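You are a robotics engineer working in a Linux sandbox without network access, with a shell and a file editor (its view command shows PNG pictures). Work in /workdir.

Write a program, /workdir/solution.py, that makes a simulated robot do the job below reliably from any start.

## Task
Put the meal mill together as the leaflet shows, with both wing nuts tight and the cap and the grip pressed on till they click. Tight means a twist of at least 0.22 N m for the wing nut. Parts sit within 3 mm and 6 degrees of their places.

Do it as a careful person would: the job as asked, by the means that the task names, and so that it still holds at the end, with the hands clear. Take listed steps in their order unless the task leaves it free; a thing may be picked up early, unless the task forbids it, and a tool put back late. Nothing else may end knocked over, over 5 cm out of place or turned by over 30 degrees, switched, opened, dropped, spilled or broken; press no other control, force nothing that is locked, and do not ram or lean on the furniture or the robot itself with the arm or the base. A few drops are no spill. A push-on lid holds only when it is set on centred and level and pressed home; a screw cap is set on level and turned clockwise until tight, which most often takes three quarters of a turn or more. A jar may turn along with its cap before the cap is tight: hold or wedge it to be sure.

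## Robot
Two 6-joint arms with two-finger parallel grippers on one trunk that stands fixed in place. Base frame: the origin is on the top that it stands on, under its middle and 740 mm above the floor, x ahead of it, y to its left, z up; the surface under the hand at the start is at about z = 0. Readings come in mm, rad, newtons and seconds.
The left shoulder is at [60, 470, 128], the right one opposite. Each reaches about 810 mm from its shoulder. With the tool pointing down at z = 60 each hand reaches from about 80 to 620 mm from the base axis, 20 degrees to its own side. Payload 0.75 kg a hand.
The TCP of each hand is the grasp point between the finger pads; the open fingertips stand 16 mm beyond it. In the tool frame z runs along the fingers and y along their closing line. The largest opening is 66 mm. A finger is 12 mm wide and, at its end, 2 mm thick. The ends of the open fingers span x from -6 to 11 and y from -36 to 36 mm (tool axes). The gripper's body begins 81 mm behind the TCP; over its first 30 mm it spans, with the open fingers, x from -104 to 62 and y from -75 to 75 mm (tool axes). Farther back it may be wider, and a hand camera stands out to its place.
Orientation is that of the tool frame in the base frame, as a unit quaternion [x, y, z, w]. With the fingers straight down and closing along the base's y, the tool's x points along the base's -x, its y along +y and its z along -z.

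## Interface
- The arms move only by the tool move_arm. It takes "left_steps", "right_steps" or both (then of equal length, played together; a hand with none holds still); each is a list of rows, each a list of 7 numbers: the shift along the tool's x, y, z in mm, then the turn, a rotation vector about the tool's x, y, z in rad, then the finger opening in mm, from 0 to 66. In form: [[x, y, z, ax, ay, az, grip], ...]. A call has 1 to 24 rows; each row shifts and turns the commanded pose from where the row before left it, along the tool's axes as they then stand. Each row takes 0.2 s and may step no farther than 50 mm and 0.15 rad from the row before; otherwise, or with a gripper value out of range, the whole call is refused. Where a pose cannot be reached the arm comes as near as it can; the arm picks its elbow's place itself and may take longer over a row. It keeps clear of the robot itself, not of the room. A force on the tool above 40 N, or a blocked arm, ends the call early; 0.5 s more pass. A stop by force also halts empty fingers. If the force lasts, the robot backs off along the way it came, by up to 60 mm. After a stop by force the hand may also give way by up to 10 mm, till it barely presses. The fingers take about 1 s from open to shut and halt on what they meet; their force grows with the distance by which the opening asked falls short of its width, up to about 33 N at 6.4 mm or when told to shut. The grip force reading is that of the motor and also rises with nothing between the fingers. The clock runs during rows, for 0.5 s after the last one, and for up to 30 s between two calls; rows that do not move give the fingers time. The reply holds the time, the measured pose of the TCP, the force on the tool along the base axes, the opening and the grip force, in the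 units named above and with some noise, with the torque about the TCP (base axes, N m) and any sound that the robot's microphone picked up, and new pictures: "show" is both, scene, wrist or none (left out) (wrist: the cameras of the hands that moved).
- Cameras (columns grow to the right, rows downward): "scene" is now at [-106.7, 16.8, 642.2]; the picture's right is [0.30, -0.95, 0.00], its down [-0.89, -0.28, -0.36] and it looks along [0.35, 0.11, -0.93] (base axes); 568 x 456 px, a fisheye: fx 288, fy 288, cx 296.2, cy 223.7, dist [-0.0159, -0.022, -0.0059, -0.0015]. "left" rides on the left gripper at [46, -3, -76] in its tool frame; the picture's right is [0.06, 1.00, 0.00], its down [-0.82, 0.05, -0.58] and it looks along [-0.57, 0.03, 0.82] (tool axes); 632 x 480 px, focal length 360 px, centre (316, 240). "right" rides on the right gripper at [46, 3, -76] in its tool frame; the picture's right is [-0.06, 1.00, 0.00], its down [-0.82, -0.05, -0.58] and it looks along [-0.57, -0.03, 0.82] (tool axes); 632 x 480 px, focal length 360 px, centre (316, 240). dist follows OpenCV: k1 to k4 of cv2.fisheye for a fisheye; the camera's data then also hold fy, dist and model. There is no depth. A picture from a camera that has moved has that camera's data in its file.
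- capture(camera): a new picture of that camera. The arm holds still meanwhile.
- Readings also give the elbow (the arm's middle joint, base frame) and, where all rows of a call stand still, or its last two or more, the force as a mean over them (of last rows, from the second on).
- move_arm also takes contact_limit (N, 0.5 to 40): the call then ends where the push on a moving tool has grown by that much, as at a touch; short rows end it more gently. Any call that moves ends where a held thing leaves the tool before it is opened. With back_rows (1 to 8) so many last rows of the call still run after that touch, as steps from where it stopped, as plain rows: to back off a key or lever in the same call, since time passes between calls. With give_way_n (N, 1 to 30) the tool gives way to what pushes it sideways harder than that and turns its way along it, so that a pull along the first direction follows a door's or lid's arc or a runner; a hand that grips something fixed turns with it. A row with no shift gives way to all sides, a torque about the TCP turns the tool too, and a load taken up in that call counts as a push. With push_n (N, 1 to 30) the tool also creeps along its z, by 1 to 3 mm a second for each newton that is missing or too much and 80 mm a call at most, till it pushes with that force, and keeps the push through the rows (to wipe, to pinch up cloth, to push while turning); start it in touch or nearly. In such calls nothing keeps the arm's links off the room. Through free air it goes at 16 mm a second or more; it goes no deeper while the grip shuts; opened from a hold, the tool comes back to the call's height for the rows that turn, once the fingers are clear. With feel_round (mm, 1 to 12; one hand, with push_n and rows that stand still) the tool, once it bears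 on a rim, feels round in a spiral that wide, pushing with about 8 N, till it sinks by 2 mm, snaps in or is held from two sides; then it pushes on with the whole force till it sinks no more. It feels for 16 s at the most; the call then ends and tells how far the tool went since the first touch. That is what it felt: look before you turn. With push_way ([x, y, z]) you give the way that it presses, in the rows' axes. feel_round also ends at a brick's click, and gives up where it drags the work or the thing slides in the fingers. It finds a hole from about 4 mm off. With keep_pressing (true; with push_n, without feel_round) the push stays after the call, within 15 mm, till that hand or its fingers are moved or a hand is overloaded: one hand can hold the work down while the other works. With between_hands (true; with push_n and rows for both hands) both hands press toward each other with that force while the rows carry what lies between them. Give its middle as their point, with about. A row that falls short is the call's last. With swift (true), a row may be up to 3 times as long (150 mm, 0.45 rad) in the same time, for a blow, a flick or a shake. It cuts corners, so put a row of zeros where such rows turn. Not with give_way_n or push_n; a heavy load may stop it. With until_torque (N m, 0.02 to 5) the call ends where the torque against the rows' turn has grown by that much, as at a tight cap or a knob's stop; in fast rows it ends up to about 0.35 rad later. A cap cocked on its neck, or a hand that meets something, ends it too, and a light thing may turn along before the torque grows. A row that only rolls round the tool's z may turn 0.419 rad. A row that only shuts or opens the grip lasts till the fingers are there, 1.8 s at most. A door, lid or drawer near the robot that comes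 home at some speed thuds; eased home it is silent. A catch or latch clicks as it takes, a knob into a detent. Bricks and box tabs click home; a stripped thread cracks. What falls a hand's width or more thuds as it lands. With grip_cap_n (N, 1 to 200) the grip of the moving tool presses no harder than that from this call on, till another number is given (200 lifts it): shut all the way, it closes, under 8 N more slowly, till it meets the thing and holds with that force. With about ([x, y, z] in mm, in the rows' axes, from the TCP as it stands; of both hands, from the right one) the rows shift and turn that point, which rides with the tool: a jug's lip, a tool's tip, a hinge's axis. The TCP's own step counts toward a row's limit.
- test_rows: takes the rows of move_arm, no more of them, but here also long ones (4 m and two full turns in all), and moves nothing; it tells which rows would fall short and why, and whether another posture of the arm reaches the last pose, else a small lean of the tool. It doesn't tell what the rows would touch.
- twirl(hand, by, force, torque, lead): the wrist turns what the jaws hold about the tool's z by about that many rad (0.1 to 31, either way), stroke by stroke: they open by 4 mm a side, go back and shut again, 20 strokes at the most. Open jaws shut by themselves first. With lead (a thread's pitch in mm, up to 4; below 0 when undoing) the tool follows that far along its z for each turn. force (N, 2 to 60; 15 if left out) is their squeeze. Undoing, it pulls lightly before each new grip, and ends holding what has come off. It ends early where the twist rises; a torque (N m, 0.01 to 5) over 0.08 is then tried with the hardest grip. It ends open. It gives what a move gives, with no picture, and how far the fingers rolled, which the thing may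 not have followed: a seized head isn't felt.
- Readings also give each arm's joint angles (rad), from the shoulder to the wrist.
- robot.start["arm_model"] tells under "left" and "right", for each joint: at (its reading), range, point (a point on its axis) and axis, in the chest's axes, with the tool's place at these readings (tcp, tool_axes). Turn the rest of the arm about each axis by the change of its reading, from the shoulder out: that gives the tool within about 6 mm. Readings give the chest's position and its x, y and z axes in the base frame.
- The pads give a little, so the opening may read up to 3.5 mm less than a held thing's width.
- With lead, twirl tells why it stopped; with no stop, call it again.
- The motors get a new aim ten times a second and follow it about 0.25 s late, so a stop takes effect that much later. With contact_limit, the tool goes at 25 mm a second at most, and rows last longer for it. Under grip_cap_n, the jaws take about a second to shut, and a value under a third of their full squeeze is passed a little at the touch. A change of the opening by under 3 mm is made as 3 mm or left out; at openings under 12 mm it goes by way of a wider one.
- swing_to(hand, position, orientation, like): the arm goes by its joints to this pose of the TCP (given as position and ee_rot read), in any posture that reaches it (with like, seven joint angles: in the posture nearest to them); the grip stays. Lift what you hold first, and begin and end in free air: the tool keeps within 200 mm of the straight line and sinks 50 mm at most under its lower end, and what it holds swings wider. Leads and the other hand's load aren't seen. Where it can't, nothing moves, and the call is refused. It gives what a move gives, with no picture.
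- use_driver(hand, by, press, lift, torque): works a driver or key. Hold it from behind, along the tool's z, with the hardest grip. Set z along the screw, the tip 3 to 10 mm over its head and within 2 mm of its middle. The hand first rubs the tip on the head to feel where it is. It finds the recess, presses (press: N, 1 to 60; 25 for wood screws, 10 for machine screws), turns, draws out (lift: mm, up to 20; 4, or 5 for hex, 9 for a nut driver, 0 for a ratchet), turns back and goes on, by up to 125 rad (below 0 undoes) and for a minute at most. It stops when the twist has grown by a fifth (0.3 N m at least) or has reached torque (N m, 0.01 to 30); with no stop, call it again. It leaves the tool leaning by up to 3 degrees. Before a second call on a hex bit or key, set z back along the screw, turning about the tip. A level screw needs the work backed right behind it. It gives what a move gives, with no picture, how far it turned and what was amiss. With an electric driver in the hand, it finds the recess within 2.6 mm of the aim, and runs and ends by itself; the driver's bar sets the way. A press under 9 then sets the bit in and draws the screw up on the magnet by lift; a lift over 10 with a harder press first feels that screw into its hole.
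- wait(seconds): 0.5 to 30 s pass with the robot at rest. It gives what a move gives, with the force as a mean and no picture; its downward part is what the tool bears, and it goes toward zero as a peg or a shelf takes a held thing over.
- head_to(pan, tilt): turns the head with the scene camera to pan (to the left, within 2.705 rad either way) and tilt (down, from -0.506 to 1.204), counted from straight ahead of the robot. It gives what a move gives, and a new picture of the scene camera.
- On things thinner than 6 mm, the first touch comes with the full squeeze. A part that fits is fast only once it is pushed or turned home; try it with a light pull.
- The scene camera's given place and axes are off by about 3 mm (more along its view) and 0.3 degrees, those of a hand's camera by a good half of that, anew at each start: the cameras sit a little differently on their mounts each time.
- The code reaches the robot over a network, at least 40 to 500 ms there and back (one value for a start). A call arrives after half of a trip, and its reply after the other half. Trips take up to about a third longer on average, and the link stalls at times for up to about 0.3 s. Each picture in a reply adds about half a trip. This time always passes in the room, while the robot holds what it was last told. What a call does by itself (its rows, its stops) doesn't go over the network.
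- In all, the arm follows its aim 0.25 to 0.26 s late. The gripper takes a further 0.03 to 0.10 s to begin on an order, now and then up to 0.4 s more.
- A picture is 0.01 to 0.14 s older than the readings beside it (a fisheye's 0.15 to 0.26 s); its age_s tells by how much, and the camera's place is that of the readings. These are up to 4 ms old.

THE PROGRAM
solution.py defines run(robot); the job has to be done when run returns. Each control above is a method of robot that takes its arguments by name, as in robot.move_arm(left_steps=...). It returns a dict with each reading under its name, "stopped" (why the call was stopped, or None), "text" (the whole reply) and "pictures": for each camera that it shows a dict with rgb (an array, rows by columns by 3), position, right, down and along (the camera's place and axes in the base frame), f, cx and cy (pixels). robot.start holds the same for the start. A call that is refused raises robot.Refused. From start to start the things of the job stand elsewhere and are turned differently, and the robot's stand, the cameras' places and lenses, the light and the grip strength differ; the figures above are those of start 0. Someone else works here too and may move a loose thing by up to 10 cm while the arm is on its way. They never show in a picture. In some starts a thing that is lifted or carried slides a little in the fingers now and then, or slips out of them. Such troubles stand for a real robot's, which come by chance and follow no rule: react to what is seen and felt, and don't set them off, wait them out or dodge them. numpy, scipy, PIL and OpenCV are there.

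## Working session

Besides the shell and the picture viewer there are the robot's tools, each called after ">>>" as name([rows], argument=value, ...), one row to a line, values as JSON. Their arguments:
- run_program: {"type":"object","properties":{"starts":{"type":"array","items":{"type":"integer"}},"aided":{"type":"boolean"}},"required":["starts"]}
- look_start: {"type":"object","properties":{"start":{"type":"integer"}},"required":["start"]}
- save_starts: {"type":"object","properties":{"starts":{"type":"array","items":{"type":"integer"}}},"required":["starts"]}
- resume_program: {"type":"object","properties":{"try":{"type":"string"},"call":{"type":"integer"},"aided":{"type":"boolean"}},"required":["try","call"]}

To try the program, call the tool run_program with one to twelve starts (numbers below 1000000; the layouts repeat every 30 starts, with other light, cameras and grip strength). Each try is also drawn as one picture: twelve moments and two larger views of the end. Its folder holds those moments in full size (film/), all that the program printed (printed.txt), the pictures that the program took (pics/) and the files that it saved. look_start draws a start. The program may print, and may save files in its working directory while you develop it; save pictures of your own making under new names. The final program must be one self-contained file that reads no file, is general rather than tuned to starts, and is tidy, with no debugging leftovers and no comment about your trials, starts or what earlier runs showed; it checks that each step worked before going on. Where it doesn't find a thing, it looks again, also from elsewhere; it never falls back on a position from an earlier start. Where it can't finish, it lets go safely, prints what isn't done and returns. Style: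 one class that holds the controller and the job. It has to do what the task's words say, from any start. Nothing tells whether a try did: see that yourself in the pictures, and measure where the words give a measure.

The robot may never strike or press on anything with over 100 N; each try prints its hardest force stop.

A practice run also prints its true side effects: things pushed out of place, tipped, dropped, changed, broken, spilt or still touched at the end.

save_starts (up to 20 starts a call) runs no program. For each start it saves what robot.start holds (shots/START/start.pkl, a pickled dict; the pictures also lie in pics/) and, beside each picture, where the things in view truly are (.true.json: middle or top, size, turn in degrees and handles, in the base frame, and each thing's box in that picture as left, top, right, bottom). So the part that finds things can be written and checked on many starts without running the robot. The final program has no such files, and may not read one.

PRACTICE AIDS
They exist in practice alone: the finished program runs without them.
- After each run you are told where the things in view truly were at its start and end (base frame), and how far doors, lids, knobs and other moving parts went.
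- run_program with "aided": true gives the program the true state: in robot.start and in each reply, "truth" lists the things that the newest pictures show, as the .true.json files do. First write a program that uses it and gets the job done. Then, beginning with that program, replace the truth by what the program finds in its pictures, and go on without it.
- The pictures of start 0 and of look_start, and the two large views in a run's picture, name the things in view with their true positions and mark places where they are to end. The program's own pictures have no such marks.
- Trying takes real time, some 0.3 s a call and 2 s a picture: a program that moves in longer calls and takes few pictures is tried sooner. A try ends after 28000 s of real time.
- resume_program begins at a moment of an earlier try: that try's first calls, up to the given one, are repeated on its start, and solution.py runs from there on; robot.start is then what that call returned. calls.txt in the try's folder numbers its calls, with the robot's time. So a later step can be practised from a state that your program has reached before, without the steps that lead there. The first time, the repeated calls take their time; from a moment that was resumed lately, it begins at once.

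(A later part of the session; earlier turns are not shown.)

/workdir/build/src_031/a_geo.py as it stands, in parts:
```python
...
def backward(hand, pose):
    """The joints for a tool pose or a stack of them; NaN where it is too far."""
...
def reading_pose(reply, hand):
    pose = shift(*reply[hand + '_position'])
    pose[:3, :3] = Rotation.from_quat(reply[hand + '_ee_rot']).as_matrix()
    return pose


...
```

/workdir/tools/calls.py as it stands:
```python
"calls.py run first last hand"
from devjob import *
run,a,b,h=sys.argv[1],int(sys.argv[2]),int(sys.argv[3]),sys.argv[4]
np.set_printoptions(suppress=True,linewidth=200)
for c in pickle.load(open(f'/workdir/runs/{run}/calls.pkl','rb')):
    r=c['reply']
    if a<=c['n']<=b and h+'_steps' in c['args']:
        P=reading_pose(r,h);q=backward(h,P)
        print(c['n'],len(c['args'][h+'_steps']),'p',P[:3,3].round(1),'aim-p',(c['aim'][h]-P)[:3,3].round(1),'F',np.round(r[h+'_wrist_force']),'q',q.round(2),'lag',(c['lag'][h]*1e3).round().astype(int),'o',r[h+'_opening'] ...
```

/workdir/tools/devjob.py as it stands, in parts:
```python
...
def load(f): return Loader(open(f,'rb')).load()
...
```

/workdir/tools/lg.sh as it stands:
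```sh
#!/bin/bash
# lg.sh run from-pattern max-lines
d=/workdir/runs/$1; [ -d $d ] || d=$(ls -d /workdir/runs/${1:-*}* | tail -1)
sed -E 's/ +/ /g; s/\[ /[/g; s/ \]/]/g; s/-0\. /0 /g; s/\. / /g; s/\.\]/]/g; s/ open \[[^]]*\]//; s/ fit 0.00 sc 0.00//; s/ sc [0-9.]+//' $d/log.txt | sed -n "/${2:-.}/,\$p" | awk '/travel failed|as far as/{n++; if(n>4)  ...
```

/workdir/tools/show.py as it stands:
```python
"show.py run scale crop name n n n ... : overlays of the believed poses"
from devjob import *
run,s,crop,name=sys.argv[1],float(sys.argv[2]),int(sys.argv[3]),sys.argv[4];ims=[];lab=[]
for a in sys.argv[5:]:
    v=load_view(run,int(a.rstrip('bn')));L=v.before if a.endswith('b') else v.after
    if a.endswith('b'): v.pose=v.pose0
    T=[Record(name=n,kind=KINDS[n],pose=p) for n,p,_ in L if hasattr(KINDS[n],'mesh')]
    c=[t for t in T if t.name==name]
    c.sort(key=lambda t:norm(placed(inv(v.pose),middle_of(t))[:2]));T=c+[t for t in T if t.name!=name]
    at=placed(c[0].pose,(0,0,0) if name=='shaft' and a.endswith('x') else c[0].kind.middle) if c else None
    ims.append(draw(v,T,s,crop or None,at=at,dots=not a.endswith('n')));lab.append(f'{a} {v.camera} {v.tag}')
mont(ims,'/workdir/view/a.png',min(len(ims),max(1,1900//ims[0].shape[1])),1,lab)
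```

```bash
cd /workdir && export OMP_NUM_THREADS=1 OPENBLAS_NUM_THREADS=1 && python tools/calls.py 031_start13 672 692 left | cut -c1-170;  python tools/calls.py 031_start13 790 802 left | cut -c1-170; python tools/calls.py 031_start13 818 826 left | cut -c1-170; python - <<'EOF'
import pickle
for c in pickle.load(open('/workdir/runs/031_start13/calls.pkl','rb')):
    if c['n'] in (796,797,821): print(c['reply']['text'][:700]);print()
EOF
```

```text
672 2 p [343.7 145.5 254.1] aim-p [0.1 0.4 8. ] F [-6.  5. -4.] q [ 0.85  0.29  1.1   0.    1.79 -0.08] lag [  3 -22  -1  -4  -8   1] o 49.9 
673 10 p [343.3 146.6 220.3] aim-p [ 0.5 -0.7 41.8] F [ 7. -7.  3.] q [ 0.85  0.26  1.25  0.    1.66 -0.08] lag [  3 -22  -1  -4  -8   1] o 49.9 
674 7 p [341.8 148.1 219.9] aim-p [-0.5  1.9 12. ] F [ 6. -8.  3.] q [ 0.85  0.26  1.26  0.    1.65 -0.07] lag [  2 -27   5  -3  -8   4] o 49.9 
676 18 p [341.9 149.9 220.3] aim-p [-1.6  1.3 11.4] F [ 1. -2. -1.] q [0.85 0.26 1.26 0.   1.66 2.33] lag [  2 -24   0  -3  -3   2] o 49.9 
677 2 p [342.7 149.2 220.5] aim-p [-2.2  1.9 11.5] F [ 5. -5.  3.] q [0.85 0.26 1.26 0.   1.66 2.35] lag [  2 -24   0  -3  -3   2] o 22.0 
678 24 p [343.5 150.  220.9] aim-p [-3.   1.1 11.1] F [ 2. -3. -3.] q [0.84 0.25 1.26 0.   1.65 0.69] lag [  2 -24   0  -3  -3   2] o 22.3 
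679 24 p [339.8 147.8 221.1] aim-p [ 0.7  3.3 10.9] F [ 4. -6.  3.] q [ 0.85  0.25  1.26  0.01  1.66 -0.97] lag [  2 -24   0  -3  -3   2] o 22.0 
680 24 p [340.9 149.7 221.2] aim-p [-0.4  1.4 10.8] F [ 3. -4.  1.] q [ 0.85  0.25  1.26  0.01  1.66 -2.63] lag [  2 -24   0  -3  -3   2] o 22.0 
681 1 p [341.1 149.8 221.3] aim-p [-0.6  1.3 10.7] F [ 0. -0. -3.] q [ 0.85  0.25  1.26  0.01  1.66 -2.7 ] lag [  2 -24   0  -3  -3   2] o 22.0 
682 3 p [341.4 150.2 221.5] aim-p [-0.9  0.9 10.5] F [ 2. -3.  1.] q [ 0.85  0.25  1.26  0.    1.66 -2.41] lag [  2 -24   0  -3  -3   2] o 22.0 
683 2 p [341.9 150.3 221.3] aim-p [-1.4  0.8 10.7] F [ 2. -2. -0.] q [ 0.85  0.25  1.26  0.    1.66 -2.41] lag [  2 -24   0  -3  -3   2] o 49.9 
685 24 p [341.3 151.1 221.8] aim-p [-0.8  0.  10.2] F [-2.  3. -2.] q [0.85 0.25 1.26 0.   1.66 0.83] lag [  2 -24   0  -3  -3   2] o 49.9 
686 3 p [341.7 151.  221.9] aim-p [-1.2  0.1 10.1] F [-1.  1. -1.] q [0.85 0.25 1.26 0.   1.66 1.24] lag [  2 -24   0  -3  -3   2] o 49.9 
687 2 p [341.5 150.6 222. ] aim-p [-1.   0.5 10. ] F [ 1. -2. -0.] q [0.85 0.25 1.26 0.   1.66 1.24] lag [  2 -24   0  -3  -3   2] o 22.0 
688 24 p [340.9 149.2 222.5] aim-p [-0.4  1.9  9.5] F [ 2. -4.  1.] q [ 0.85  0.25  1.26  0.01  1.65 -0.42] lag [  2 -24   0  -3  -3   2] o 22.0 
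689 24 p [340.3 149.7 222.5] aim-p [0.2 1.4 9.5] F [ 3. -2.  3.] q [ 0.85  0.25  1.26  0.    1.66 -2.07] lag [  2 -24   0  -3  -3   2] o 22.3 
690 9 p [341.4 150.2 222.5] aim-p [-0.9  0.9  9.5] F [ 1. -3. -0.] q [ 0.85  0.25  1.26  0.    1.66 -2.69] lag [  2 -24   0  -3  -3   2] o 22.3 
691 3 p [341.  150.7 222.6] aim-p [-0.5  0.4  9.4] F [-3.  2. -3.] q [ 0.85  0.25  1.26  0.    1.66 -2.4 ] lag [  2 -24   0  -3  -3   2] o 22.0 
692 2 p [341.3 150.1 222.7] aim-p [-0.8  1.   9.3] F [ 1. -2.  0.] q [ 0.85  0.25  1.26  0.01  1.66 -2.4 ] lag [  2 -24   0  -3  -3   2] o 49.9 
790 3 p [340.9 150.9 223.7] aim-p [-0.4  0.2  8.3] F [-1.  2. -0.] q [ 0.85  0.25  1.26  0.    1.66 -2.39] lag [  2 -24   0  -3  -3   2] o 22.0 
791 2 p [341.1 151.  223.8] aim-p [-0.6  0.1  8.2] F [-2.  3. -1.] q [ 0.85  0.25  1.26  0.    1.66 -2.39] lag [  2 -24   0  -3  -3   2] o 49.9 
793 24 p [341.7 150.8 223.9] aim-p [-1.2  0.3  8.1] F [ 1. -0.  1.] q [0.85 0.25 1.26 0.   1.66 0.95] lag [  2 -24   0  -3  -3   2] o 49.9 
794 3 p [341.7 150.9 223.9] aim-p [-1.2  0.2  8.1] F [ 1. -1.  1.] q [0.85 0.25 1.26 0.   1.66 1.37] lag [  2 -24   0  -3  -3   2] o 49.9 
795 2 p [341.7 150.9 223.9] aim-p [-1.2  0.2  8.1] F [ 0. -0.  0.] q [0.85 0.25 1.26 0.   1.66 1.37] lag [  2 -24   0  -3  -3   2] o 22.0 
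796 24 p [345.  147.2 223.9] aim-p [-4.5  3.9  8.1] F [ 3. -2.  2.] q [0.84 0.25 1.26 0.01 1.64 0.21] lag [  2 -24   0  -3  -3   2] o 22.3 STOP
797 1 p [345.  147.2 224. ] aim-p [ 0.   0.  -0.1] F [ 2. -1. -6.] q [ 0.85  0.25  1.26 -0.    1.64  0.21] lag [  2 -24   0  -3  -3   2] o 22.0 
798 1 p [343.9 146.8 225.3] aim-p [-3.3  0.6  2.9] F [ 0. -1. -8.] q [ 0.85  0.25  1.25 -0.    1.64  0.2 ] lag [  2 -24   0  -3  -3   2] o 22.3 
799 1 p [343.3 146.4 226. ] aim-p [-2.7  1.   2.2] F [ 0. -1. -0.] q [ 0.85  0.25  1.25 -0.    1.65  0.18] lag [  2 -24   0  -3  -3   2] o 22.3 
800 1 p [343.2 146.3 226.1] aim-p [-2.6  1.1  2.1] F [-2.  1. -8.] q [ 0.85  0.25  1.25 -0.    1.65  0.15] lag [  2 -24   0  -3  -3   2] o 22.3 
801 1 p [343.2 146.3 226.2] aim-p [-2.6  1.1  2. ] F [-2.  1. -8.] q [ 0.85  0.25  1.25 -0.    1.65  0.12] lag [  2 -24   0  -3  -3   2] o 22.3 
802 1 p [343.  146.2 226.3] aim-p [-2.4  1.2  1.9] F [-0. -0. -5.] q [ 0.85  0.25  1.25 -0.    1.65  0.1 ] lag [  2 -24   0  -3  -3   2] o 22.3 
818 1 p [341.1 145.7 227.3] aim-p [-0.5  1.7  0.9] F [ 2. -3.  2.] q [ 0.86  0.25  1.24 -0.    1.66 -0.3 ] lag [  2 -24   0  -3  -3   2] o 22.6 
819 1 p [341.1 145.7 227.3] aim-p [-0.5  1.7  0.9] F [ 2. -3.  1.] q [ 0.86  0.25  1.24 -0.    1.66 -0.33] lag [  2 -24   0  -3  -3   2] o 22.6 
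820 1 p [340.9 145.9 227.4] aim-p [-0.3  1.5  0.8] F [ 3. -3.  1.] q [ 0.86  0.25  1.25 -0.    1.66 -0.35] lag [  2 -24   0  -3  -3   2] o 22.6 
821 24 p [338.9 146.6 227.1] aim-p [1.7 0.8 1.1] F [ 2. -2.  1.] q [ 0.86  0.25  1.25 -0.    1.66 -1.5 ] lag [  2 -24   0  -3  -3   2] o 24.2 STOP
822 1 p [339.  146.5 227.1] aim-p [-0.1  0.1  0. ] F [ 2. -5.  6.] q [ 0.86  0.25  1.25  0.01  1.66 -1.49] lag [  2 -24   0  -3  -3   2] o 24.2 
823 1 p [339.  146.6 227.1] aim-p [ 2.6  3.4 -2.7] F [ 2. -7.  7.] q [ 0.86  0.25  1.25  0.01  1.66 -1.5 ] lag [  2 -24   0  -3  -3   2] o 24.2 
824 3 p [341.3 148.4 226. ] aim-p [ 0.3  1.6 -1.6] F [ 2. -3.  2.] q [ 0.85  0.25  1.25  0.    1.66 -1.2 ] lag [  2 -24   0  -3  -3   2] o 22.0 
825 2 p [340.9 148.3 225.9] aim-p [ 0.7  1.7 -1.5] F [-0.  0.  0.] q [ 0.85  0.25  1.25  0.01  1.66 -1.2 ] lag [  2 -24   0  -3  -3   2] o 49.9 
826 4 p [339.2 150.1 264.3] aim-p [  2.4  -0.1 -39.9] F [-4.  6. -5.] q [ 0.85  0.25  1.12  0.01  1.77 -1.19] lag [  2 -24   0  -3  -3   2] o 49.9 
clock: 1854.8
left_position: [345.0, 147.2, 223.9]
left_ee_rot: [0.311, 0.95, -0.002, -0.002]
left_wrist_force: [2.6, -2.3, 1.8]
left_moment: [0.0, 0.06, -0.06]
left_opening: 22.3
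left_finger_force: 1.1
left_joint angles: [0.845, 0.248, 0.0, 1.258, 0.005, 1.637, 0.211]
left_elbow: [146.9, 372.0, 404.0]
right_position: [245.9, -451.1, 331.3]
right_ee_rot: [-0.146, 0.989, 0.0, 0.011]
right_wrist_force: [-0.6, -0.4, -0.7]
right_moment: [-0.01, 0.02, -0.03]
right_opening: 65.7
right_finger_force: 0.1
right_joint angles: [0.101, -0.515, 0.0, 1.702, 0.0, 1.932, -0.192]
right_elbow: [-35.0, -479.9, 418.1]
left joints allow a turn about the tool's z of: [3.142, -2.793]
chest position: [-0.0, 0.1, 12

clock: 1855.7
left_position: [345.0, 147.2, 224.0]
left_ee_rot: [0.313, 0.95, 0.001, 0.0]
left_wrist_force: [1.6, -1.2, -6.2]
left_moment: [-0.17, -0.17, 0.02]
left_opening: 22.0
left_finger_force: 0.7
left_joint angles: [0.848, 0.248, 0.0, 1.258, -0.002, 1.637, 0.211]
left_elbow: [147.1, 371.0, 404.1]
right_position: [245.9, -451.1, 331.3]
right_ee_rot: [-0.146, 0.989, 0.0, 0.011]
right_wrist_force: [-0.2, 0.6, -0.4]
right_moment: [-0.02, 0.01, 0.0]
right_opening: 65.7
right_finger_force: 0.0
right_joint angles: [0.101, -0.515, 0.0, 1.702, 0.0, 1.932, -0.192]
right_elbow: [-35.0, -479.9, 418.1]
left joints allow a turn about the tool's z of: [3.142, -2.793]
chest position: [-0.0, 0.1, 128.1

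clock: 1883.6
left_position: [338.9, 146.6, 227.1]
left_ee_rot: [0.924, 0.383, -0.002, -0.008]
left_wrist_force: [1.7, -2.3, 1.1]
left_moment: [0.0, 0.08, 0.13]
left_opening: 24.2
left_finger_force: 6.4
left_joint angles: [0.859, 0.248, 0.0, 1.248, 0.0, 1.663, -1.497]
left_elbow: [145.9, 371.0, 404.0]
right_position: [245.9, -451.1, 331.3]
right_ee_rot: [-0.146, 0.989, 0.0, 0.011]
right_wrist_force: [-0.8, -0.4, 0.7]
right_moment: [0.05, 0.04, 0.0]
right_opening: 65.7
right_finger_force: 0.0
right_joint angles: [0.101, -0.515, 0.0, 1.702, 0.0, 1.932, -0.192]
right_elbow: [-35.0, -479.9, 418.1]
left joints allow a turn about the tool's z of: [1.571, -4.538]
chest position: [-0.0, 0.1, 128.1]
```

```bash
cd /workdir && W=150 tools/lg.sh 029_start7 "STAGE 12" 400 | grep -v -E "settled|pre-grasp| grasp|views|hold moved" | head -70; ls start0/pics; cat tools/ed.py
```

```text
STAGE 12 setting ring
 1206 inspect setting ring d=[-0.3 0.1 -0] r=[0 0 1.2] fit 0.57 [1206]
 plan setting ring right pitch -12 final True moves 1 drop 0 to [0 0 0] 1.2s
 1217 in hand d=[-0.1 0.1 -2.5] r=[0.9 -0.2 -0.2] fit 0.62 [1217]
 1226 sighted d=[-2 0.8 3.2] r=[-2.8 0.4 -0.5] fit 0.63 [1222, 1224, 1226]
 1235 gate 42/0 short -0.8 d=[0.4 -1.2 -9.8] r=[-0.1 -0.1 -0.1] fit 0.78 
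 1241 gate 12/0 short 1.7 d=[0.6 -1.1 -7.3] r=[0.2 -0.3 0] fit 0.64 
 1242 seat d=[0.8 -0.8 -0.2] r=[0.4 -0.4 -0] fit 0.64 
 1247 let go d=[0.3 -0.6 -1.1] r=[0.8 0.1 -1.5] fit 0.93 [1245, 1247]
 TRUE mill shaft [340 -30 150] y177 t0 ; setting ring [341 -31 214] y63 t1
CHECKPOINT 13 call 1247 real 2694 (robot 2417) clock 3243
STAGE 13 crank
 1252 inspect crank d=[-0.3 -0.3 -0] r=[0 0 -0.4] fit 0.71 [1252]
 plan crank left pitch -24 final False moves 2 drop 0 to [117 79 0] 0.8s
 1262 in hand d=[-0.8 -0.7 -1.1] r=[-2.8 -0.5 -0.4] fit 0.67 [1262]
 1268 set down d=[-0.2 -2.1 0.3] r=[-0.2 -0.2 -0] fit 0.70 [1266]
 1274 inspect crank NO crank d=[0 0 0] r=[0 0 -0] fit 0.70 [1272, 1274]
 SEARCH crank False
 got [('crank', array([144., 29., 22]), 0.38)] missing []
 1285 inspect crank d=[0.3 -0.2 -0.3] r=[0 0 0.9] fit 0.57 [1283, 1285]
 plan crank right pitch -12 final True moves 1 drop 0 to [0 0 0] 0.2s
 1297 in hand d=[-0.4 0.7 -1.6] r=[-0.3 0.4 -0.5] fit 0.68 [1297]
 [1304 move_arm] None left hand out of reach, approached as far as the arm can: row 23 (row 23: the arm is stretched; short by 3.0 mm and 0.017 rad)
 travel failed left [1.5 0.65 0.52 -0.64 1.86 1.25]
 1306 sighted d=[-1 -0.9 -0.8] r=[-0.2 0.1 1.2] fit 0.62 [1301, 1303, 1306]
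 1312 gate 28/0 short 0.7 d=[0.3 -0.8 -8.3] r=[-0.1 0.2 -0] fit 0.66 
 1317 gate 15/0 short -0.5 d=[0.8 -1 -9.5] r=[-0.1 0.1 -0.2] fit 0.66 
 1318 seat d=[0.8 -1.2 -1.5] r=[0.2 0 -0.1] fit 0.66 
 1323 let go d=[0.9 -2.1 -3] r=[1.2 -0.5 -0.7] fit 0.49 [1321, 1323]
 1330 seat d=[0.4 -0.7 -3.2] r=[0 -0.2 -0.1] fit 0.49 
 1335 let go d=[0.8 -1.9 -1.8] r=[0.1 -0.5 -0.6] fit 0.52 [1333, 1335]
 TRUE mill shaft [341 -30 150] y176 t1 ; crank [337 -87 238] y-94 t7
CHECKPOINT 14 call 1335 real 2880 (robot 2583) clock 3445
STAGE 14 cap
 1339 inspect cap d=[2.1 -1.8 -0] r=[0 0 -1.7] fit 0.46 [1339]
 plan cap right pitch -40 final True moves 1 drop 0 to [0 0 0] 0.5s
 1349 in hand d=[0.7 0 -0.4] r=[0.2 -2 -0.1] fit 0.81 [1349]
 1359 sighted d=[1.2 0 0.4] r=[-2.3 -1 0.1] fit 0.60 [1355, 1357, 1359]
 1365 gate 14/0 short 0.1 d=[0.9 -0.3 -8.9] r=[0.2 0 0] fit 0.77 
 1366 seat d=[1 -0.5 4.3] r=[0.5 -0.1 -0] fit 0.77 
 1371 let go d=[0.6 -2.4 3.1] r=[0.5 0.1 -0] fit 0.79 [1369, 1371]
 TRUE mill shaft [340 -30 150] y176 t0 ; shaft cap [340 -32 248] y-4 t0
 1379 over lean 18 miss 0.7 d=[-0.1 0.7 1.3] r=[-0.1 0 0] [1375]
 1380 push [-1 0 -0] d=[-0.1 -0.5 -0.1] r=[0.6 -0.5 -0.1] 
 1381 push [0 -1 1] d=[-0.3 -1 -0.3] r=[0.9 -0.7 -0.1] 
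 1382 push [-1 -3 3] d=[-0.2 -0.7 -0.2] r=[1.1 -0.7 -0.1] 
 1383 push [-1 -2 4] d=[-0.2 -1 -0.3] r=[1.4 -0.9 -0.1] 
 1384 push [-1 -3 4] d=[-0.2 -1.2 -0.4] r=[1.7 -1.2 -0.1] 
 1385 push [-2 -4 6] d=[-0.3 -1.3 -0.5] r=[2 -1.3 -0.2] 
 1386 push [-2 -4 6] d=[-0.4 -1.6 -0.5] r=[2.3 -1.5 -0.1] 
 1387 push [-2 -5 7] d=[-0.8 -1.6 -0.6] r=[2.6 -1.7 -0.1] 
 1388 push [-2 -6 9] d=[-0.9 -1.9 -1] r=[2.8 -1.7 -0.1] 
 1389 push [-4 -7 9] d=[-0.5 -2.1 -1.3] r=[3 -1.9 -0.1] 
 1390 push [-3 -6 9] d=[-0.6 -2.2 -1.4] r=[3.2 -2 -0.2] 
 1391 push [-3 -7 12] d=[-0.6 -2.3 -1.4] r=[3.6 -2.2 -0.2] 
 1392 push [-4 -6 13] d=[-0.9 -2.4 -1.9] r=[3.8 -2.5 -0.1] 
 1393 push [-3 -6 15] d=[-0.9 -2.5 -1.9] r=[4 -2.6 -0.2] 
 1394 push [-3 -5 16] d=[-0.9 -2.6 -2] r=[4.5 -2.8 -0.2] 
 1395 push [-3 -5 18] d=[-0.9 -2.7 -2] r=[4.7 -3 -0.2] 
 1396 push [-3 -5 19] d=[-0.8 -2.8 -2] r=[4.9 -3 -0.2] 
 1397 push [-2 -4 19] d=[-0.7 -2.8 -2] r=[5.1 -3.2 -0.2] 
 1398 push [-3 -5 21] d=[-0.7 -2.7 -1.9] r=[5.3 -3.2 -0.2] 
 1399 push [-3 -4 22] d=[-0.7 -2.9 -1.9] r=[5.5 -3.3 -0.2] 
 1400 push [-2 -4 23] d=[-0.7 -3 -2] r=[5.5 -3.3 -0.2] 
 1401 push [-1 -3 23] d=[-0.6 -3 -2] r=[5.7 -3.5 -0.1] 
 1402 push [-2 -3 24] d=[-0.5 -3 -1.7] r=[5.8 -3.6 -0.1] 
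 1403 push [-1 -2 25] d=[-0.2 -2.7 -1.7] r=[5.9 -3.7 -0.3] 
 1404 push [-2 -2 27] d=[0 -2.6 -1.7] r=[6.1 -3.9 -0.3] 
 1405 push [-3 -5 24] d=[0.4 -2.5 -1.9] r=[6.1 -3.9 -0.3] 
 1406 push [-2 -2 27] d=[0.9 -2.1 -1.9] r=[6.3 -4 -0.3] 
000_left.json
000_left.png
000_right.json
000_right.png
000_scene.json
000_scene.png
def sub(f,a,b):
    f='/workdir/src/'+f+'.py' if '.' not in f else '/workdir/'+f
    s=open(f).read();assert s.count(a)>=1,(f,a);open(f,'w').write(s.replace(a,b,1))
def cut(f,a,b,new=''):
    "replace from the start of a up to the start of b"
    f='/workdir/src/'+f+'.py' if '.' not in f else '/workdir/'+f
    s=open(f).read();i=s.index(a);j=s.index(b,i) if b else len(s);open(f,'w').write(s[:i]+new+s[j:])
```

```bash
cd /workdir && W=150 tools/lg.sh 029_start7 "1406 push" 400 | grep -v -E "settled|pre-grasp| grasp|views|hold moved" | awk '/ push /{n++; if(n%5) next} {print}' | head -60
```

```text
 1410 push [-2 -2 30] d=[1.2 -1.9 -2.2] r=[6.9 -4.3 -0.4] 
 [1412 move_arm] stopped in row 1 (right hand): the force on the tool passed its limit at 40 N (the readings are from after the stop); the commanded p
 1418 confirm d=[1.4 1 0.9] r=[-0.1 -0.6 1.1] fit 0.64 [1416, 1418]
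 TRUE crank [337 -86 239] y-96 t6 ; shaft cap [342 -31 247] y-2 t1
 1427 over lean 18 miss 0.9 d=[-0.7 -0.7 0.5] r=[0.1 -0.2 0.1] [1421]
 1430 push [-1 -3 2] d=[0 -0.3 -0.1] r=[0.8 -0.4 -0] 
 1435 push [-3 -6 7] d=[-0.1 -0.9 -0.2] r=[2.2 -1.2 -0] 
 1440 push [-3 -5 13] d=[-0.7 -1.7 -0.4] r=[3.8 -2.2 0.1] 
 1445 push [-2 -5 20] d=[-0.4 -2 -0.3] r=[4.9 -3 -0] 
 1450 push [-1 -5 25] d=[-0.2 -2.1 -0.2] r=[5.6 -3.5 0] 
 1455 push [-2 -5 29] d=[0.3 -1.7 -0.4] r=[6.5 -3.9 0.1] 
 [1458 move_arm] stopped in row 1 (right hand): the force on the tool passed its limit at 40 N (the readings are from after the stop); the commanded p
 1464 confirm d=[0.2 1.5 0.3] r=[-0.3 -0.5 0.9] fit 0.71 [1462, 1464]
 TRUE crank [337 -85 239] y-95 t5 ; shaft cap [342 -29 247] y-1 t1
 1470 over lean 18 miss 0.3 d=[0 -0.3 -0.1] r=[0 -0.1 0.3] [1467]
 1472 push [-2 0 2] d=[-0.3 -1.1 -0.2] r=[0.6 -0.4 0.1] 
 1477 push [-3 -5 6] d=[-0.5 -1.8 -0.2] r=[2 -1.1 -0.1] 
 1482 push [-6 -6 12] d=[-0.7 -2.2 -0.5] r=[3.4 -1.9 -0.1] 
 1487 push [-4 -6 19] d=[-0.7 -2.8 -0.6] r=[5 -2.8 -0.2] 
 1492 push [-3 -3 24] d=[-0.9 -3.1 -0.5] r=[5.9 -3.4 -0.4] 
 1497 push [-3 -4 28] d=[-0.5 -2.8 -0.5] r=[6.4 -3.7 -0.3] 
 1502 push [-2 -3 32] d=[0.2 -2.4 -0.4] r=[7.3 -4.2 -0.3] 
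 [1504 move_arm] stopped in row 1 (right hand): the force on the tool passed its limit at 40 N (the readings are from after the stop); the commanded p
 1510 confirm d=[0.8 0.5 0.7] r=[0 0.1 -0] fit 0.67 [1508, 1510]
 TRUE crank [338 -85 239] y-95 t6 ; shaft cap [342 -30 247] y-1 t1
FAILED 14 cap
CHECKPOINT 15 call 1510 real 3518 (robot 3194) clock 3738
STAGE 15 grip
 1514 inspect grip d=[-0.4 -1.1 -0] r=[0 0 0.2] fit 0.57 [1514]
 plan grip left pitch -60 final True moves 1 drop 0 to [0 0 0] 0.3s
 1522 in hand d=[2.5 2.5 -2.1] r=[-0.8 0 0.2] fit 0.67 [1522]
 1532 sighted d=[0.9 -1.8 -0.9] r=[0.6 0 -0.5] fit 0.53 [1528, 1530, 1532]
 1541 gate 31/0 short -0.9 d=[-1.1 -0.7 -9.9] r=[0.3 -0.2 -0.2] fit 0.79 
 1542 seat d=[-2.8 -1.3 19] r=[-1 -0.4 -0.5] fit 0.79 
 [1543 move_arm] None heard: thud
 1547 let go d=[-0.3 -1.8 -1.6] r=[0.3 -0.6 0.9] fit 0.19 [1545, 1547]
 TRUE mill shaft [341 -30 150] y175 t1
 1555 over lean 6 miss 0.5 d=[-0.4 0.3 -0.7] r=[-0.1 0 0.2] [1552]
 1558 push [0 -1 -0] d=[-0.3 -0.8 -8.4] r=[0 0 -0.2] 
 1563 push [1 -1 -3] d=[-0.2 -1.3 -20.2] r=[0 0 -0.1] 
 1568 push [0 -1 -2] d=[-0.2 -1.4 -30.9] r=[0.1 -0.1 -0.1] 
 1573 push [-1 -2 -2] d=[-0.1 -1.9 -44.7] r=[0.2 0 -0.2] 
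 1578 push [0 -1 -2] d=[-0.2 -2.1 -56.9] r=[0.2 0 -0.2] 
 1583 push [-1 -2 -2] d=[-0.3 -2.3 -69.4] r=[0.1 0.1 -0.4] 
 1588 push [-1 -3 -3] d=[-0.1 -1.9 -81.5] r=[0.3 -0.1 -0.4] 
 1593 push [-2 -3 -4] d=[-0.5 -2.7 -94.3] r=[0.2 0 -0.4] 
 1598 push [-2 -3 -3] d=[-0.2 -2.7 -105.4] r=[0.4 -0.2 -0.4] 
 1603 push [-2 -5 -4] d=[-0.4 -3.4 -116.9] r=[0.4 -0.2 -0.5] 
 1611 confirm d=[-3.2 1.6 -1.5] r=[-1 -0.8 -0.2] fit 0.21 [1609, 1611]
 TRUE crank [353 -86 239] y-78 t6
 1618 over lean 4 miss 0.7 d=[0.6 0.4 -0.1] r=[0 0 0.3] [1614]
 1621 push [0 0 0] d=[0.4 0.1 -7.5] r=[0 0 -0.1] 
 1626 push [-1 0 -1] d=[0.2 -0.6 -20.3] r=[0.2 0 -0.1] 
 1631 push [-1 0 -2] d=[-0.1 -1.1 -33] r=[0 0 -0.2] 
 1636 push [-1 -1 -2] d=[-0.4 -1.8 -44.8] r=[0.1 -0.1 -0.3] 
 1641 push [-1 -1 -3] d=[0.3 -1.1 -56.9] r=[0.2 0 -0.3] 
 1646 push [0 -2 -2] d=[0.1 -1.5 -69.6] r=[0.2 0 -0.3] 
 1651 push [-2 -2 -5] d=[0.4 -1.5 -81.6] r=[0.2 0 -0.5] 
 1656 push [-3 -2 -3] d=[0.5 -1.8 -94.2] r=[0.2 0 -0.5] 
 1661 push [-3 -3 -3] d=[0.5 -1.7 -104.1] r=[0.4 -0.2 -0.5] 
```

View /workdir/start0/pics/000_scene.png

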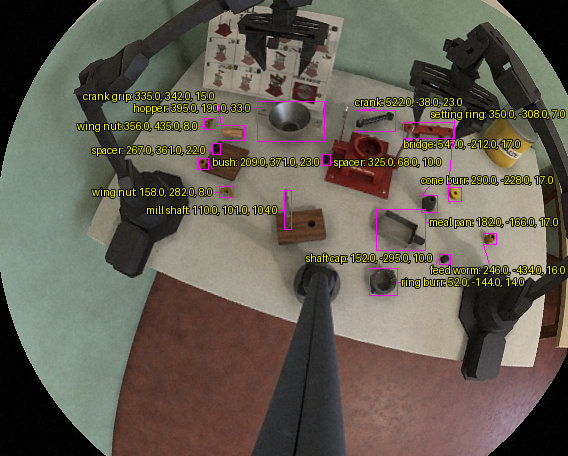

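```bash
cd /workdir && ls runs/029_start7/film | head -30; python -c "
import cv2
a=cv2.imread('runs/029_start7/film.png');print(a.shape)
h=a.shape[0];cv2.imwrite('view/a.png',a[int(h*0.5):])"; tail -5 runs/029_start7/printed.txt; ls ex view | head -60
```

```text
00_0s.png
01_77s.png
02_191s.png
03_416s.png
04_801s.png
05_1108s.png
06_1371s.png
07_1878s.png
08_2567s.png
09_3160s.png
10_3693s.png
11_4119s.png
(1000, 1280, 3)
ex:
collect.py
post.py
pre.py
raw.py

view:
a.png
b.png
c.png
```

View /workdir/view/a.png

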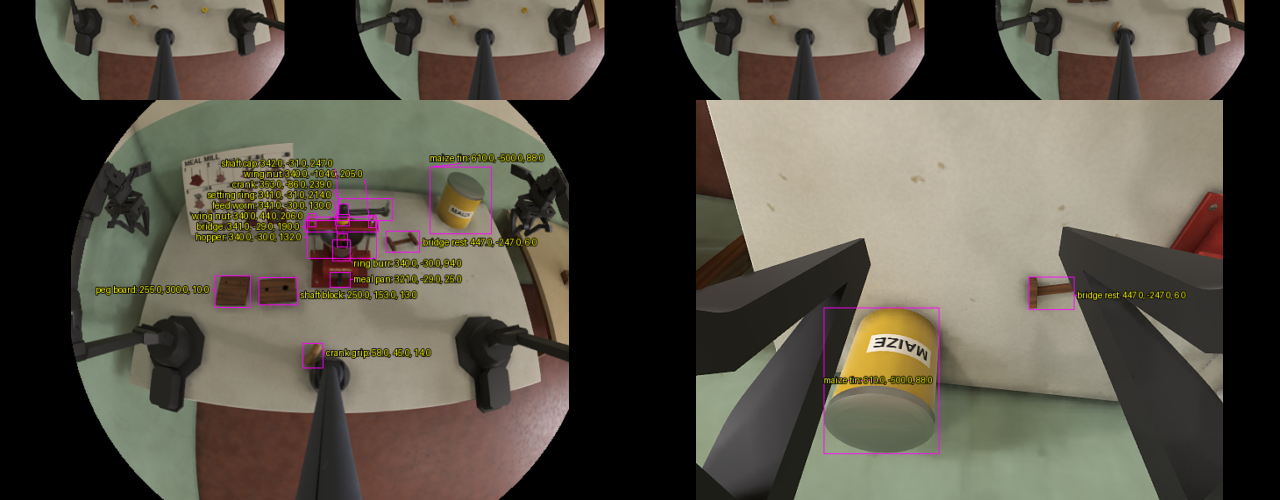

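```bash
cd /workdir && export OMP_NUM_THREADS=1 OPENBLAS_NUM_THREADS=1 && ls runs/029_start7/v | awk '$1>"1520" && $1<"1550"' | tr '\n' ' '; python tools/show.py 029_start7 2 600 grip 1528 1530 1532 1541 1545 1547; python tools/calls.py 029_start7 1533 1543 left | cut -c1-120
```

```text
1522.pkl 1528.pkl 1530.pkl 1532.pkl 1541.pkl 1545.pkl 1547.pkl 1533 7 p [ 333.5 -123.3  297.4] aim-p [-1.9  5.3 18.2] F [  5. -12.   4.] q [ 1.23  0.49  0.95 -0.43  0.76 -2.62] lag [-
1534 7 p [ 329.6 -123.3  296.2] aim-p [-1.3  3.9 19.4] F [  5. -14.   4.] q [ 1.24  0.48  0.97 -0.45  0.76 -2.61] lag [ 
1535 8 p [ 329.6 -124.3  302.6] aim-p [-1.5  3.6 13.9] F [  4. -10.   3.] q [ 1.23  0.48  0.95 -0.44  0.76 -2.62] lag [ 
1536 7 p [ 328.9 -126.   294.3] aim-p [-1.   4.6 18. ] F [  4. -11.   2.] q [ 1.23  0.49  0.96 -0.42  0.75 -2.63] lag [ 
1537 7 p [ 328.6 -125.7  296.4] aim-p [-0.4  5.2 18.4] F [  6. -12.   4.] q [ 1.24  0.49  0.96 -0.44  0.76 -2.61] lag [ 
1538 2 p [ 328.5 -125.7  291.4] aim-p [ 0.4  5.7 19.2] F [  6. -13.   3.] q [ 1.24  0.49  0.98 -0.45  0.74 -2.61] lag [ 
1539 2 p [ 328.5 -126.2  286.7] aim-p [ 0.6  6.1 19.9] F [  4. -12.   4.] q [ 1.24  0.49  1.   -0.45  0.72 -2.6 ] lag [ 
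1540 2 p [ 328.4 -125.7  283.5] aim-p [ 0.8  5.5 19.1] F [  4. -13.   3.] q [ 1.24  0.48  1.01 -0.46  0.71 -2.59] lag [ 
1542 5 p [ 327.2 -125.8  281.2] aim-p [ 2.4  5.4 10.9] F [  4. -11.   6.] q [ 1.24  0.47  1.05 -0.48  0.67 -2.56] lag [ 
1543 2 p [ 327.8 -125.   282. ] aim-p [ 1.8  4.6 10.1] F [0. 3. 1.] q [ 1.24  0.47  1.05 -0.48  0.67 -2.56] lag [ -6 -21
```

View /workdir/view/a.png

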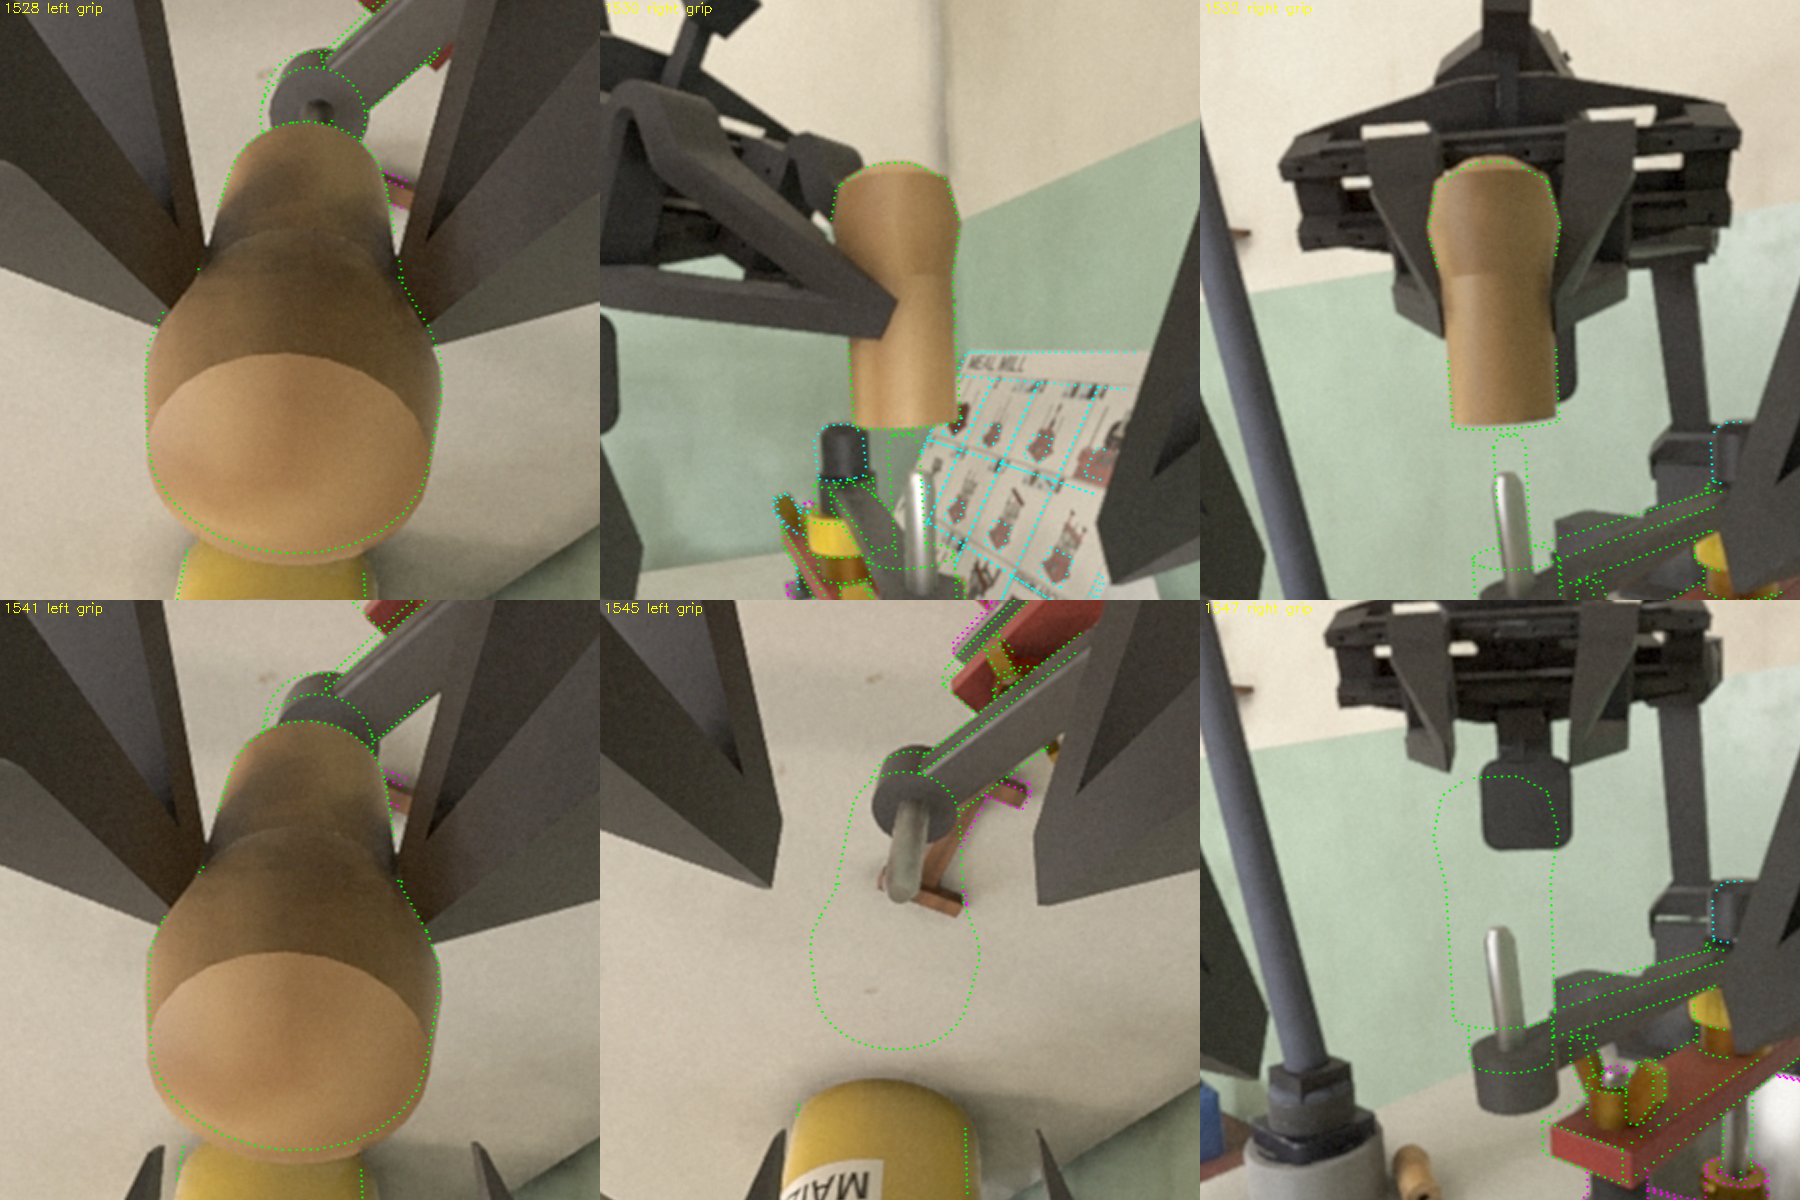

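```bash
cd /workdir && export OMP_NUM_THREADS=1 OPENBLAS_NUM_THREADS=1 && python - <<'EOF'
import sys;sys.path[:0]=['/workdir/tools']
from devjob import *
np.set_printoptions(suppress=True,linewidth=200)
for run,a,b,h in (('031_start13',824,846,'left'),('031_start24',232,246,'right'),('031_start24',1165,1186,'left')):
  L=pickle.load(open(f'/workdir/runs/{run}/calls.pkl','rb'))
  for c,nx in zip(L,L[1:]):
    r=c['reply']
    if a<=c['n']<=b and (h+'_steps' in c['args'] or c['args'].get('hand')==h):
        P=reading_pose(r,h);q=backward(h,P)
        print(c['n'],c['name'][:5],'p',P[:3,3].round(),'aim-q',((backward(h,nx['aim'][h])-q)*1e3).round(),'lag',(c['lag'][h]*1e3).round().astype(int),'STOP' if r['stopped'] else '')
  print()
EOF
```

```text
824 move_ p [341. 148. 226.] aim-q [-2. -3. 10. -2. -5.  5.] lag [  2 -24   0  -3  -3   2] 
825 move_ p [341. 148. 226.] aim-q [-2. -2.  9. -4. -5.  3.] lag [  2 -24   0  -3  -3   2] 
826 move_ p [339. 150. 264.] aim-q [-1.  1. -8. -1. -0. -0.] lag [  2 -24   0  -3  -3   2] 
827 move_ p [339. 150. 265.] aim-q [-1.  0. -4. -4. -1. -0.] lag [  2 -11  -1  -3  -3   2] 
829 swing p [339. 150. 265.] aim-q [  2. -11.   0.  -3.  -6.   2.] lag [  2 -11  -1  -3  -3   2] 
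830 move_ p [220. 207. 116.] aim-q [ 3. -4.  2.  1. -3.  2.] lag [  2 -11  -1  -3  -3   2] 
832 move_ p [182. 133. 124.] aim-q [  5.  -6. -16.   2.  -5.   4.] lag [  2 -13  -4  -3  -1  -2] 
833 move_ p [177. 126.  97.] aim-q [ 3. -0. -5. -2.  1.  4.] lag [  2 -13  -4  -3  -1  -2] 
835 move_ p [190. 158.  91.] aim-q [  6. -20.  -2.  -5.  -2.  -5.] lag [  2 -10 -10  -3   3  -1] 
836 move_ p [195. 175.  77.] aim-q [  6. -17.  -2.  -6.   2.  -3.] lag [  2 -10 -10  -3   3  -1] 
837 move_ p [203. 176.  56.] aim-q [-4.  3. -2. -9. -1. 14.] lag [ 2 -8 -9 -3  4  1] 
839 move_ p [212. 176.  36.] aim-q [-7.  1. -3. -3. -2. -1.] lag [ 0 -7 -9 -5  3  8] 
840 move_ p [218. 176.  25.] aim-q [-5. -3.  2. -7. -8.  4.] lag [ -2  -8 -10  -1   1  -3] 
841 move_ p [218. 176.  24.] aim-q [-3. -4. -1. -2. -4.  4.] lag [ -1 -11  -6  -4  -4  -3] 
842 move_ p [218. 178.  58.] aim-q [ -4. -17. -21.   0.   2.  -7.] lag [ -1 -11  -6  -4  -4  -3] 
844 move_ p [279.  45. 293.] aim-q [ -4.  -6. -19.  -0.  -6.  12.] lag [ -1  -9 -13  -3  -1  -3] 
845 move_ p [338.   9. 254.] aim-q [ -3. -13. -11.   1.  -9.  11.] lag [ -1  -9 -13  -3  -1  -3] 
846 move_ p [343.   7. 251.] aim-q [ -6.  -7. -20.   4.  -4.   4.] lag [ -1  -9 -13  -3  -1  -3] 

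233 move_ p [262. -16. 316.] aim-q [ -2. -22. -26.  -9.  -7.   4.] lag [ -2 -16 -25   2   4  14] 
234 move_ p [302. -32. 364.] aim-q [0. 0. 0. 0. 0. 0.] lag [ -2 -16 -25   2   4  14] STOP
235 move_ p [303. -39. 410.] aim-q [ -2.  12. -17.   1.  10.  -6.] lag [ -2 -16 -25   2   4  14] 
236 move_ p [303. -39. 410.] aim-q [-3.  4. -2.  1. -3.  1.] lag [ -2  -1 -13  -2   6   2] 
237 swing p [303. -39. 406.] aim-q [ -2.  -9. -11.  -3.  -5.   3.] lag [ -2  -1 -13  -2   6   2] 
238 move_ p [235. -23. 232.] aim-q [ -7.  -5. -22.   5.   6.   4.] lag [ -2  -1 -13  -2   6   2] 
240 move_ p [ 342. -187.  256.] aim-q [ -4. -28.   3.  -3.  -5.  -5.] lag [ -2 -12 -15   1   4   0] 
241 move_ p [ 340. -189.  202.] aim-q [ -3. -21.  -4.   1.  -8.  -7.] lag [ -2 -12 -15   1   4   0] 
243 move_ p [ 140. -118.  169.] aim-q [  4. -20.  -4.  -1.  -1.   5.] lag [ -2 -12 -12   3  -3  -2] 
245 move_ p [ 248. -450.  332.] aim-q [ -4.  -8. -19.   5.   6.  -6.] lag [  0 -11 -11   2   1   0] 

1165 move_ p [343. -17. 162.] aim-q [ -4.  -8.  15. -26.   9.  11.] lag [ -8 -27   2 -29  12   6] 
1167 move_ p [339. -17. 164.] aim-q [0. 0. 0. 0. 0. 0.] lag [ -8 -27   2 -29  12   6] STOP
1168 move_ p [345. -16. 171.] aim-q [ 3. -3. -1. -0. 11.  1.] lag [ -8 -27   2 -29  12   6] 
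1170 move_ p [343. -18. 185.] aim-q [ -4. -29.  -5.  -1.   9.  -6.] lag [ -8 -27   2 -29  12   6] 
1172 move_ p [343. -13. 197.] aim-q [ 4. -3. 12. -5. 12.  9.] lag [ -8 -27   2 -29  12   6] 
1173 move_ p [342. -14. 188.] aim-q [ 3. -5. 12. -4.  4. -1.] lag [ -2 -15   5  -7  10   4] 
1174 move_ p [340. -14. 188.] aim-q [  1.   0.  13. -11.  11.   7.] lag [ -1 -14   5  -2   3  -4] 
1175 move_ p [341. -14. 184.] aim-q [ 3. -4. 11.  1.  7. -6.] lag [ -2 -10   6  -7   7   1] 
1180 move_ p [340. -13. 288.] aim-q [ -6. -23. -17.  20.   4. -25.] lag [ -2 -12   5   2   5  -8] 
1181 move_ p [342. -12. 282.] aim-q [  6.   4. -17.   5.  15.  -9.] lag [ -2 -12   5   2   5  -8] 
1182 swing p [341. -12. 282.] aim-q [ -2. -10.  -6.  -4.  -0.  -3.] lag [ 2 -7 -7  2 11 -5] 
1183 move_ p [463. 298. 148.] aim-q [ -5. -12.  -5.  -3.   8.  -9.] lag [ 2 -7 -7  2 11 -5] 
1184 move_ p [375. 390.  64.] aim-q [-4. -6.  0.  0.  5. -3.] lag [ 2 -7 -7  2 11 -5] 
1186 move_ p [378. 389.  36.] aim-q [ 5. -4. -3. -6.  4.  5.] lag [  0 -13  -7  -2   4   1] 
```

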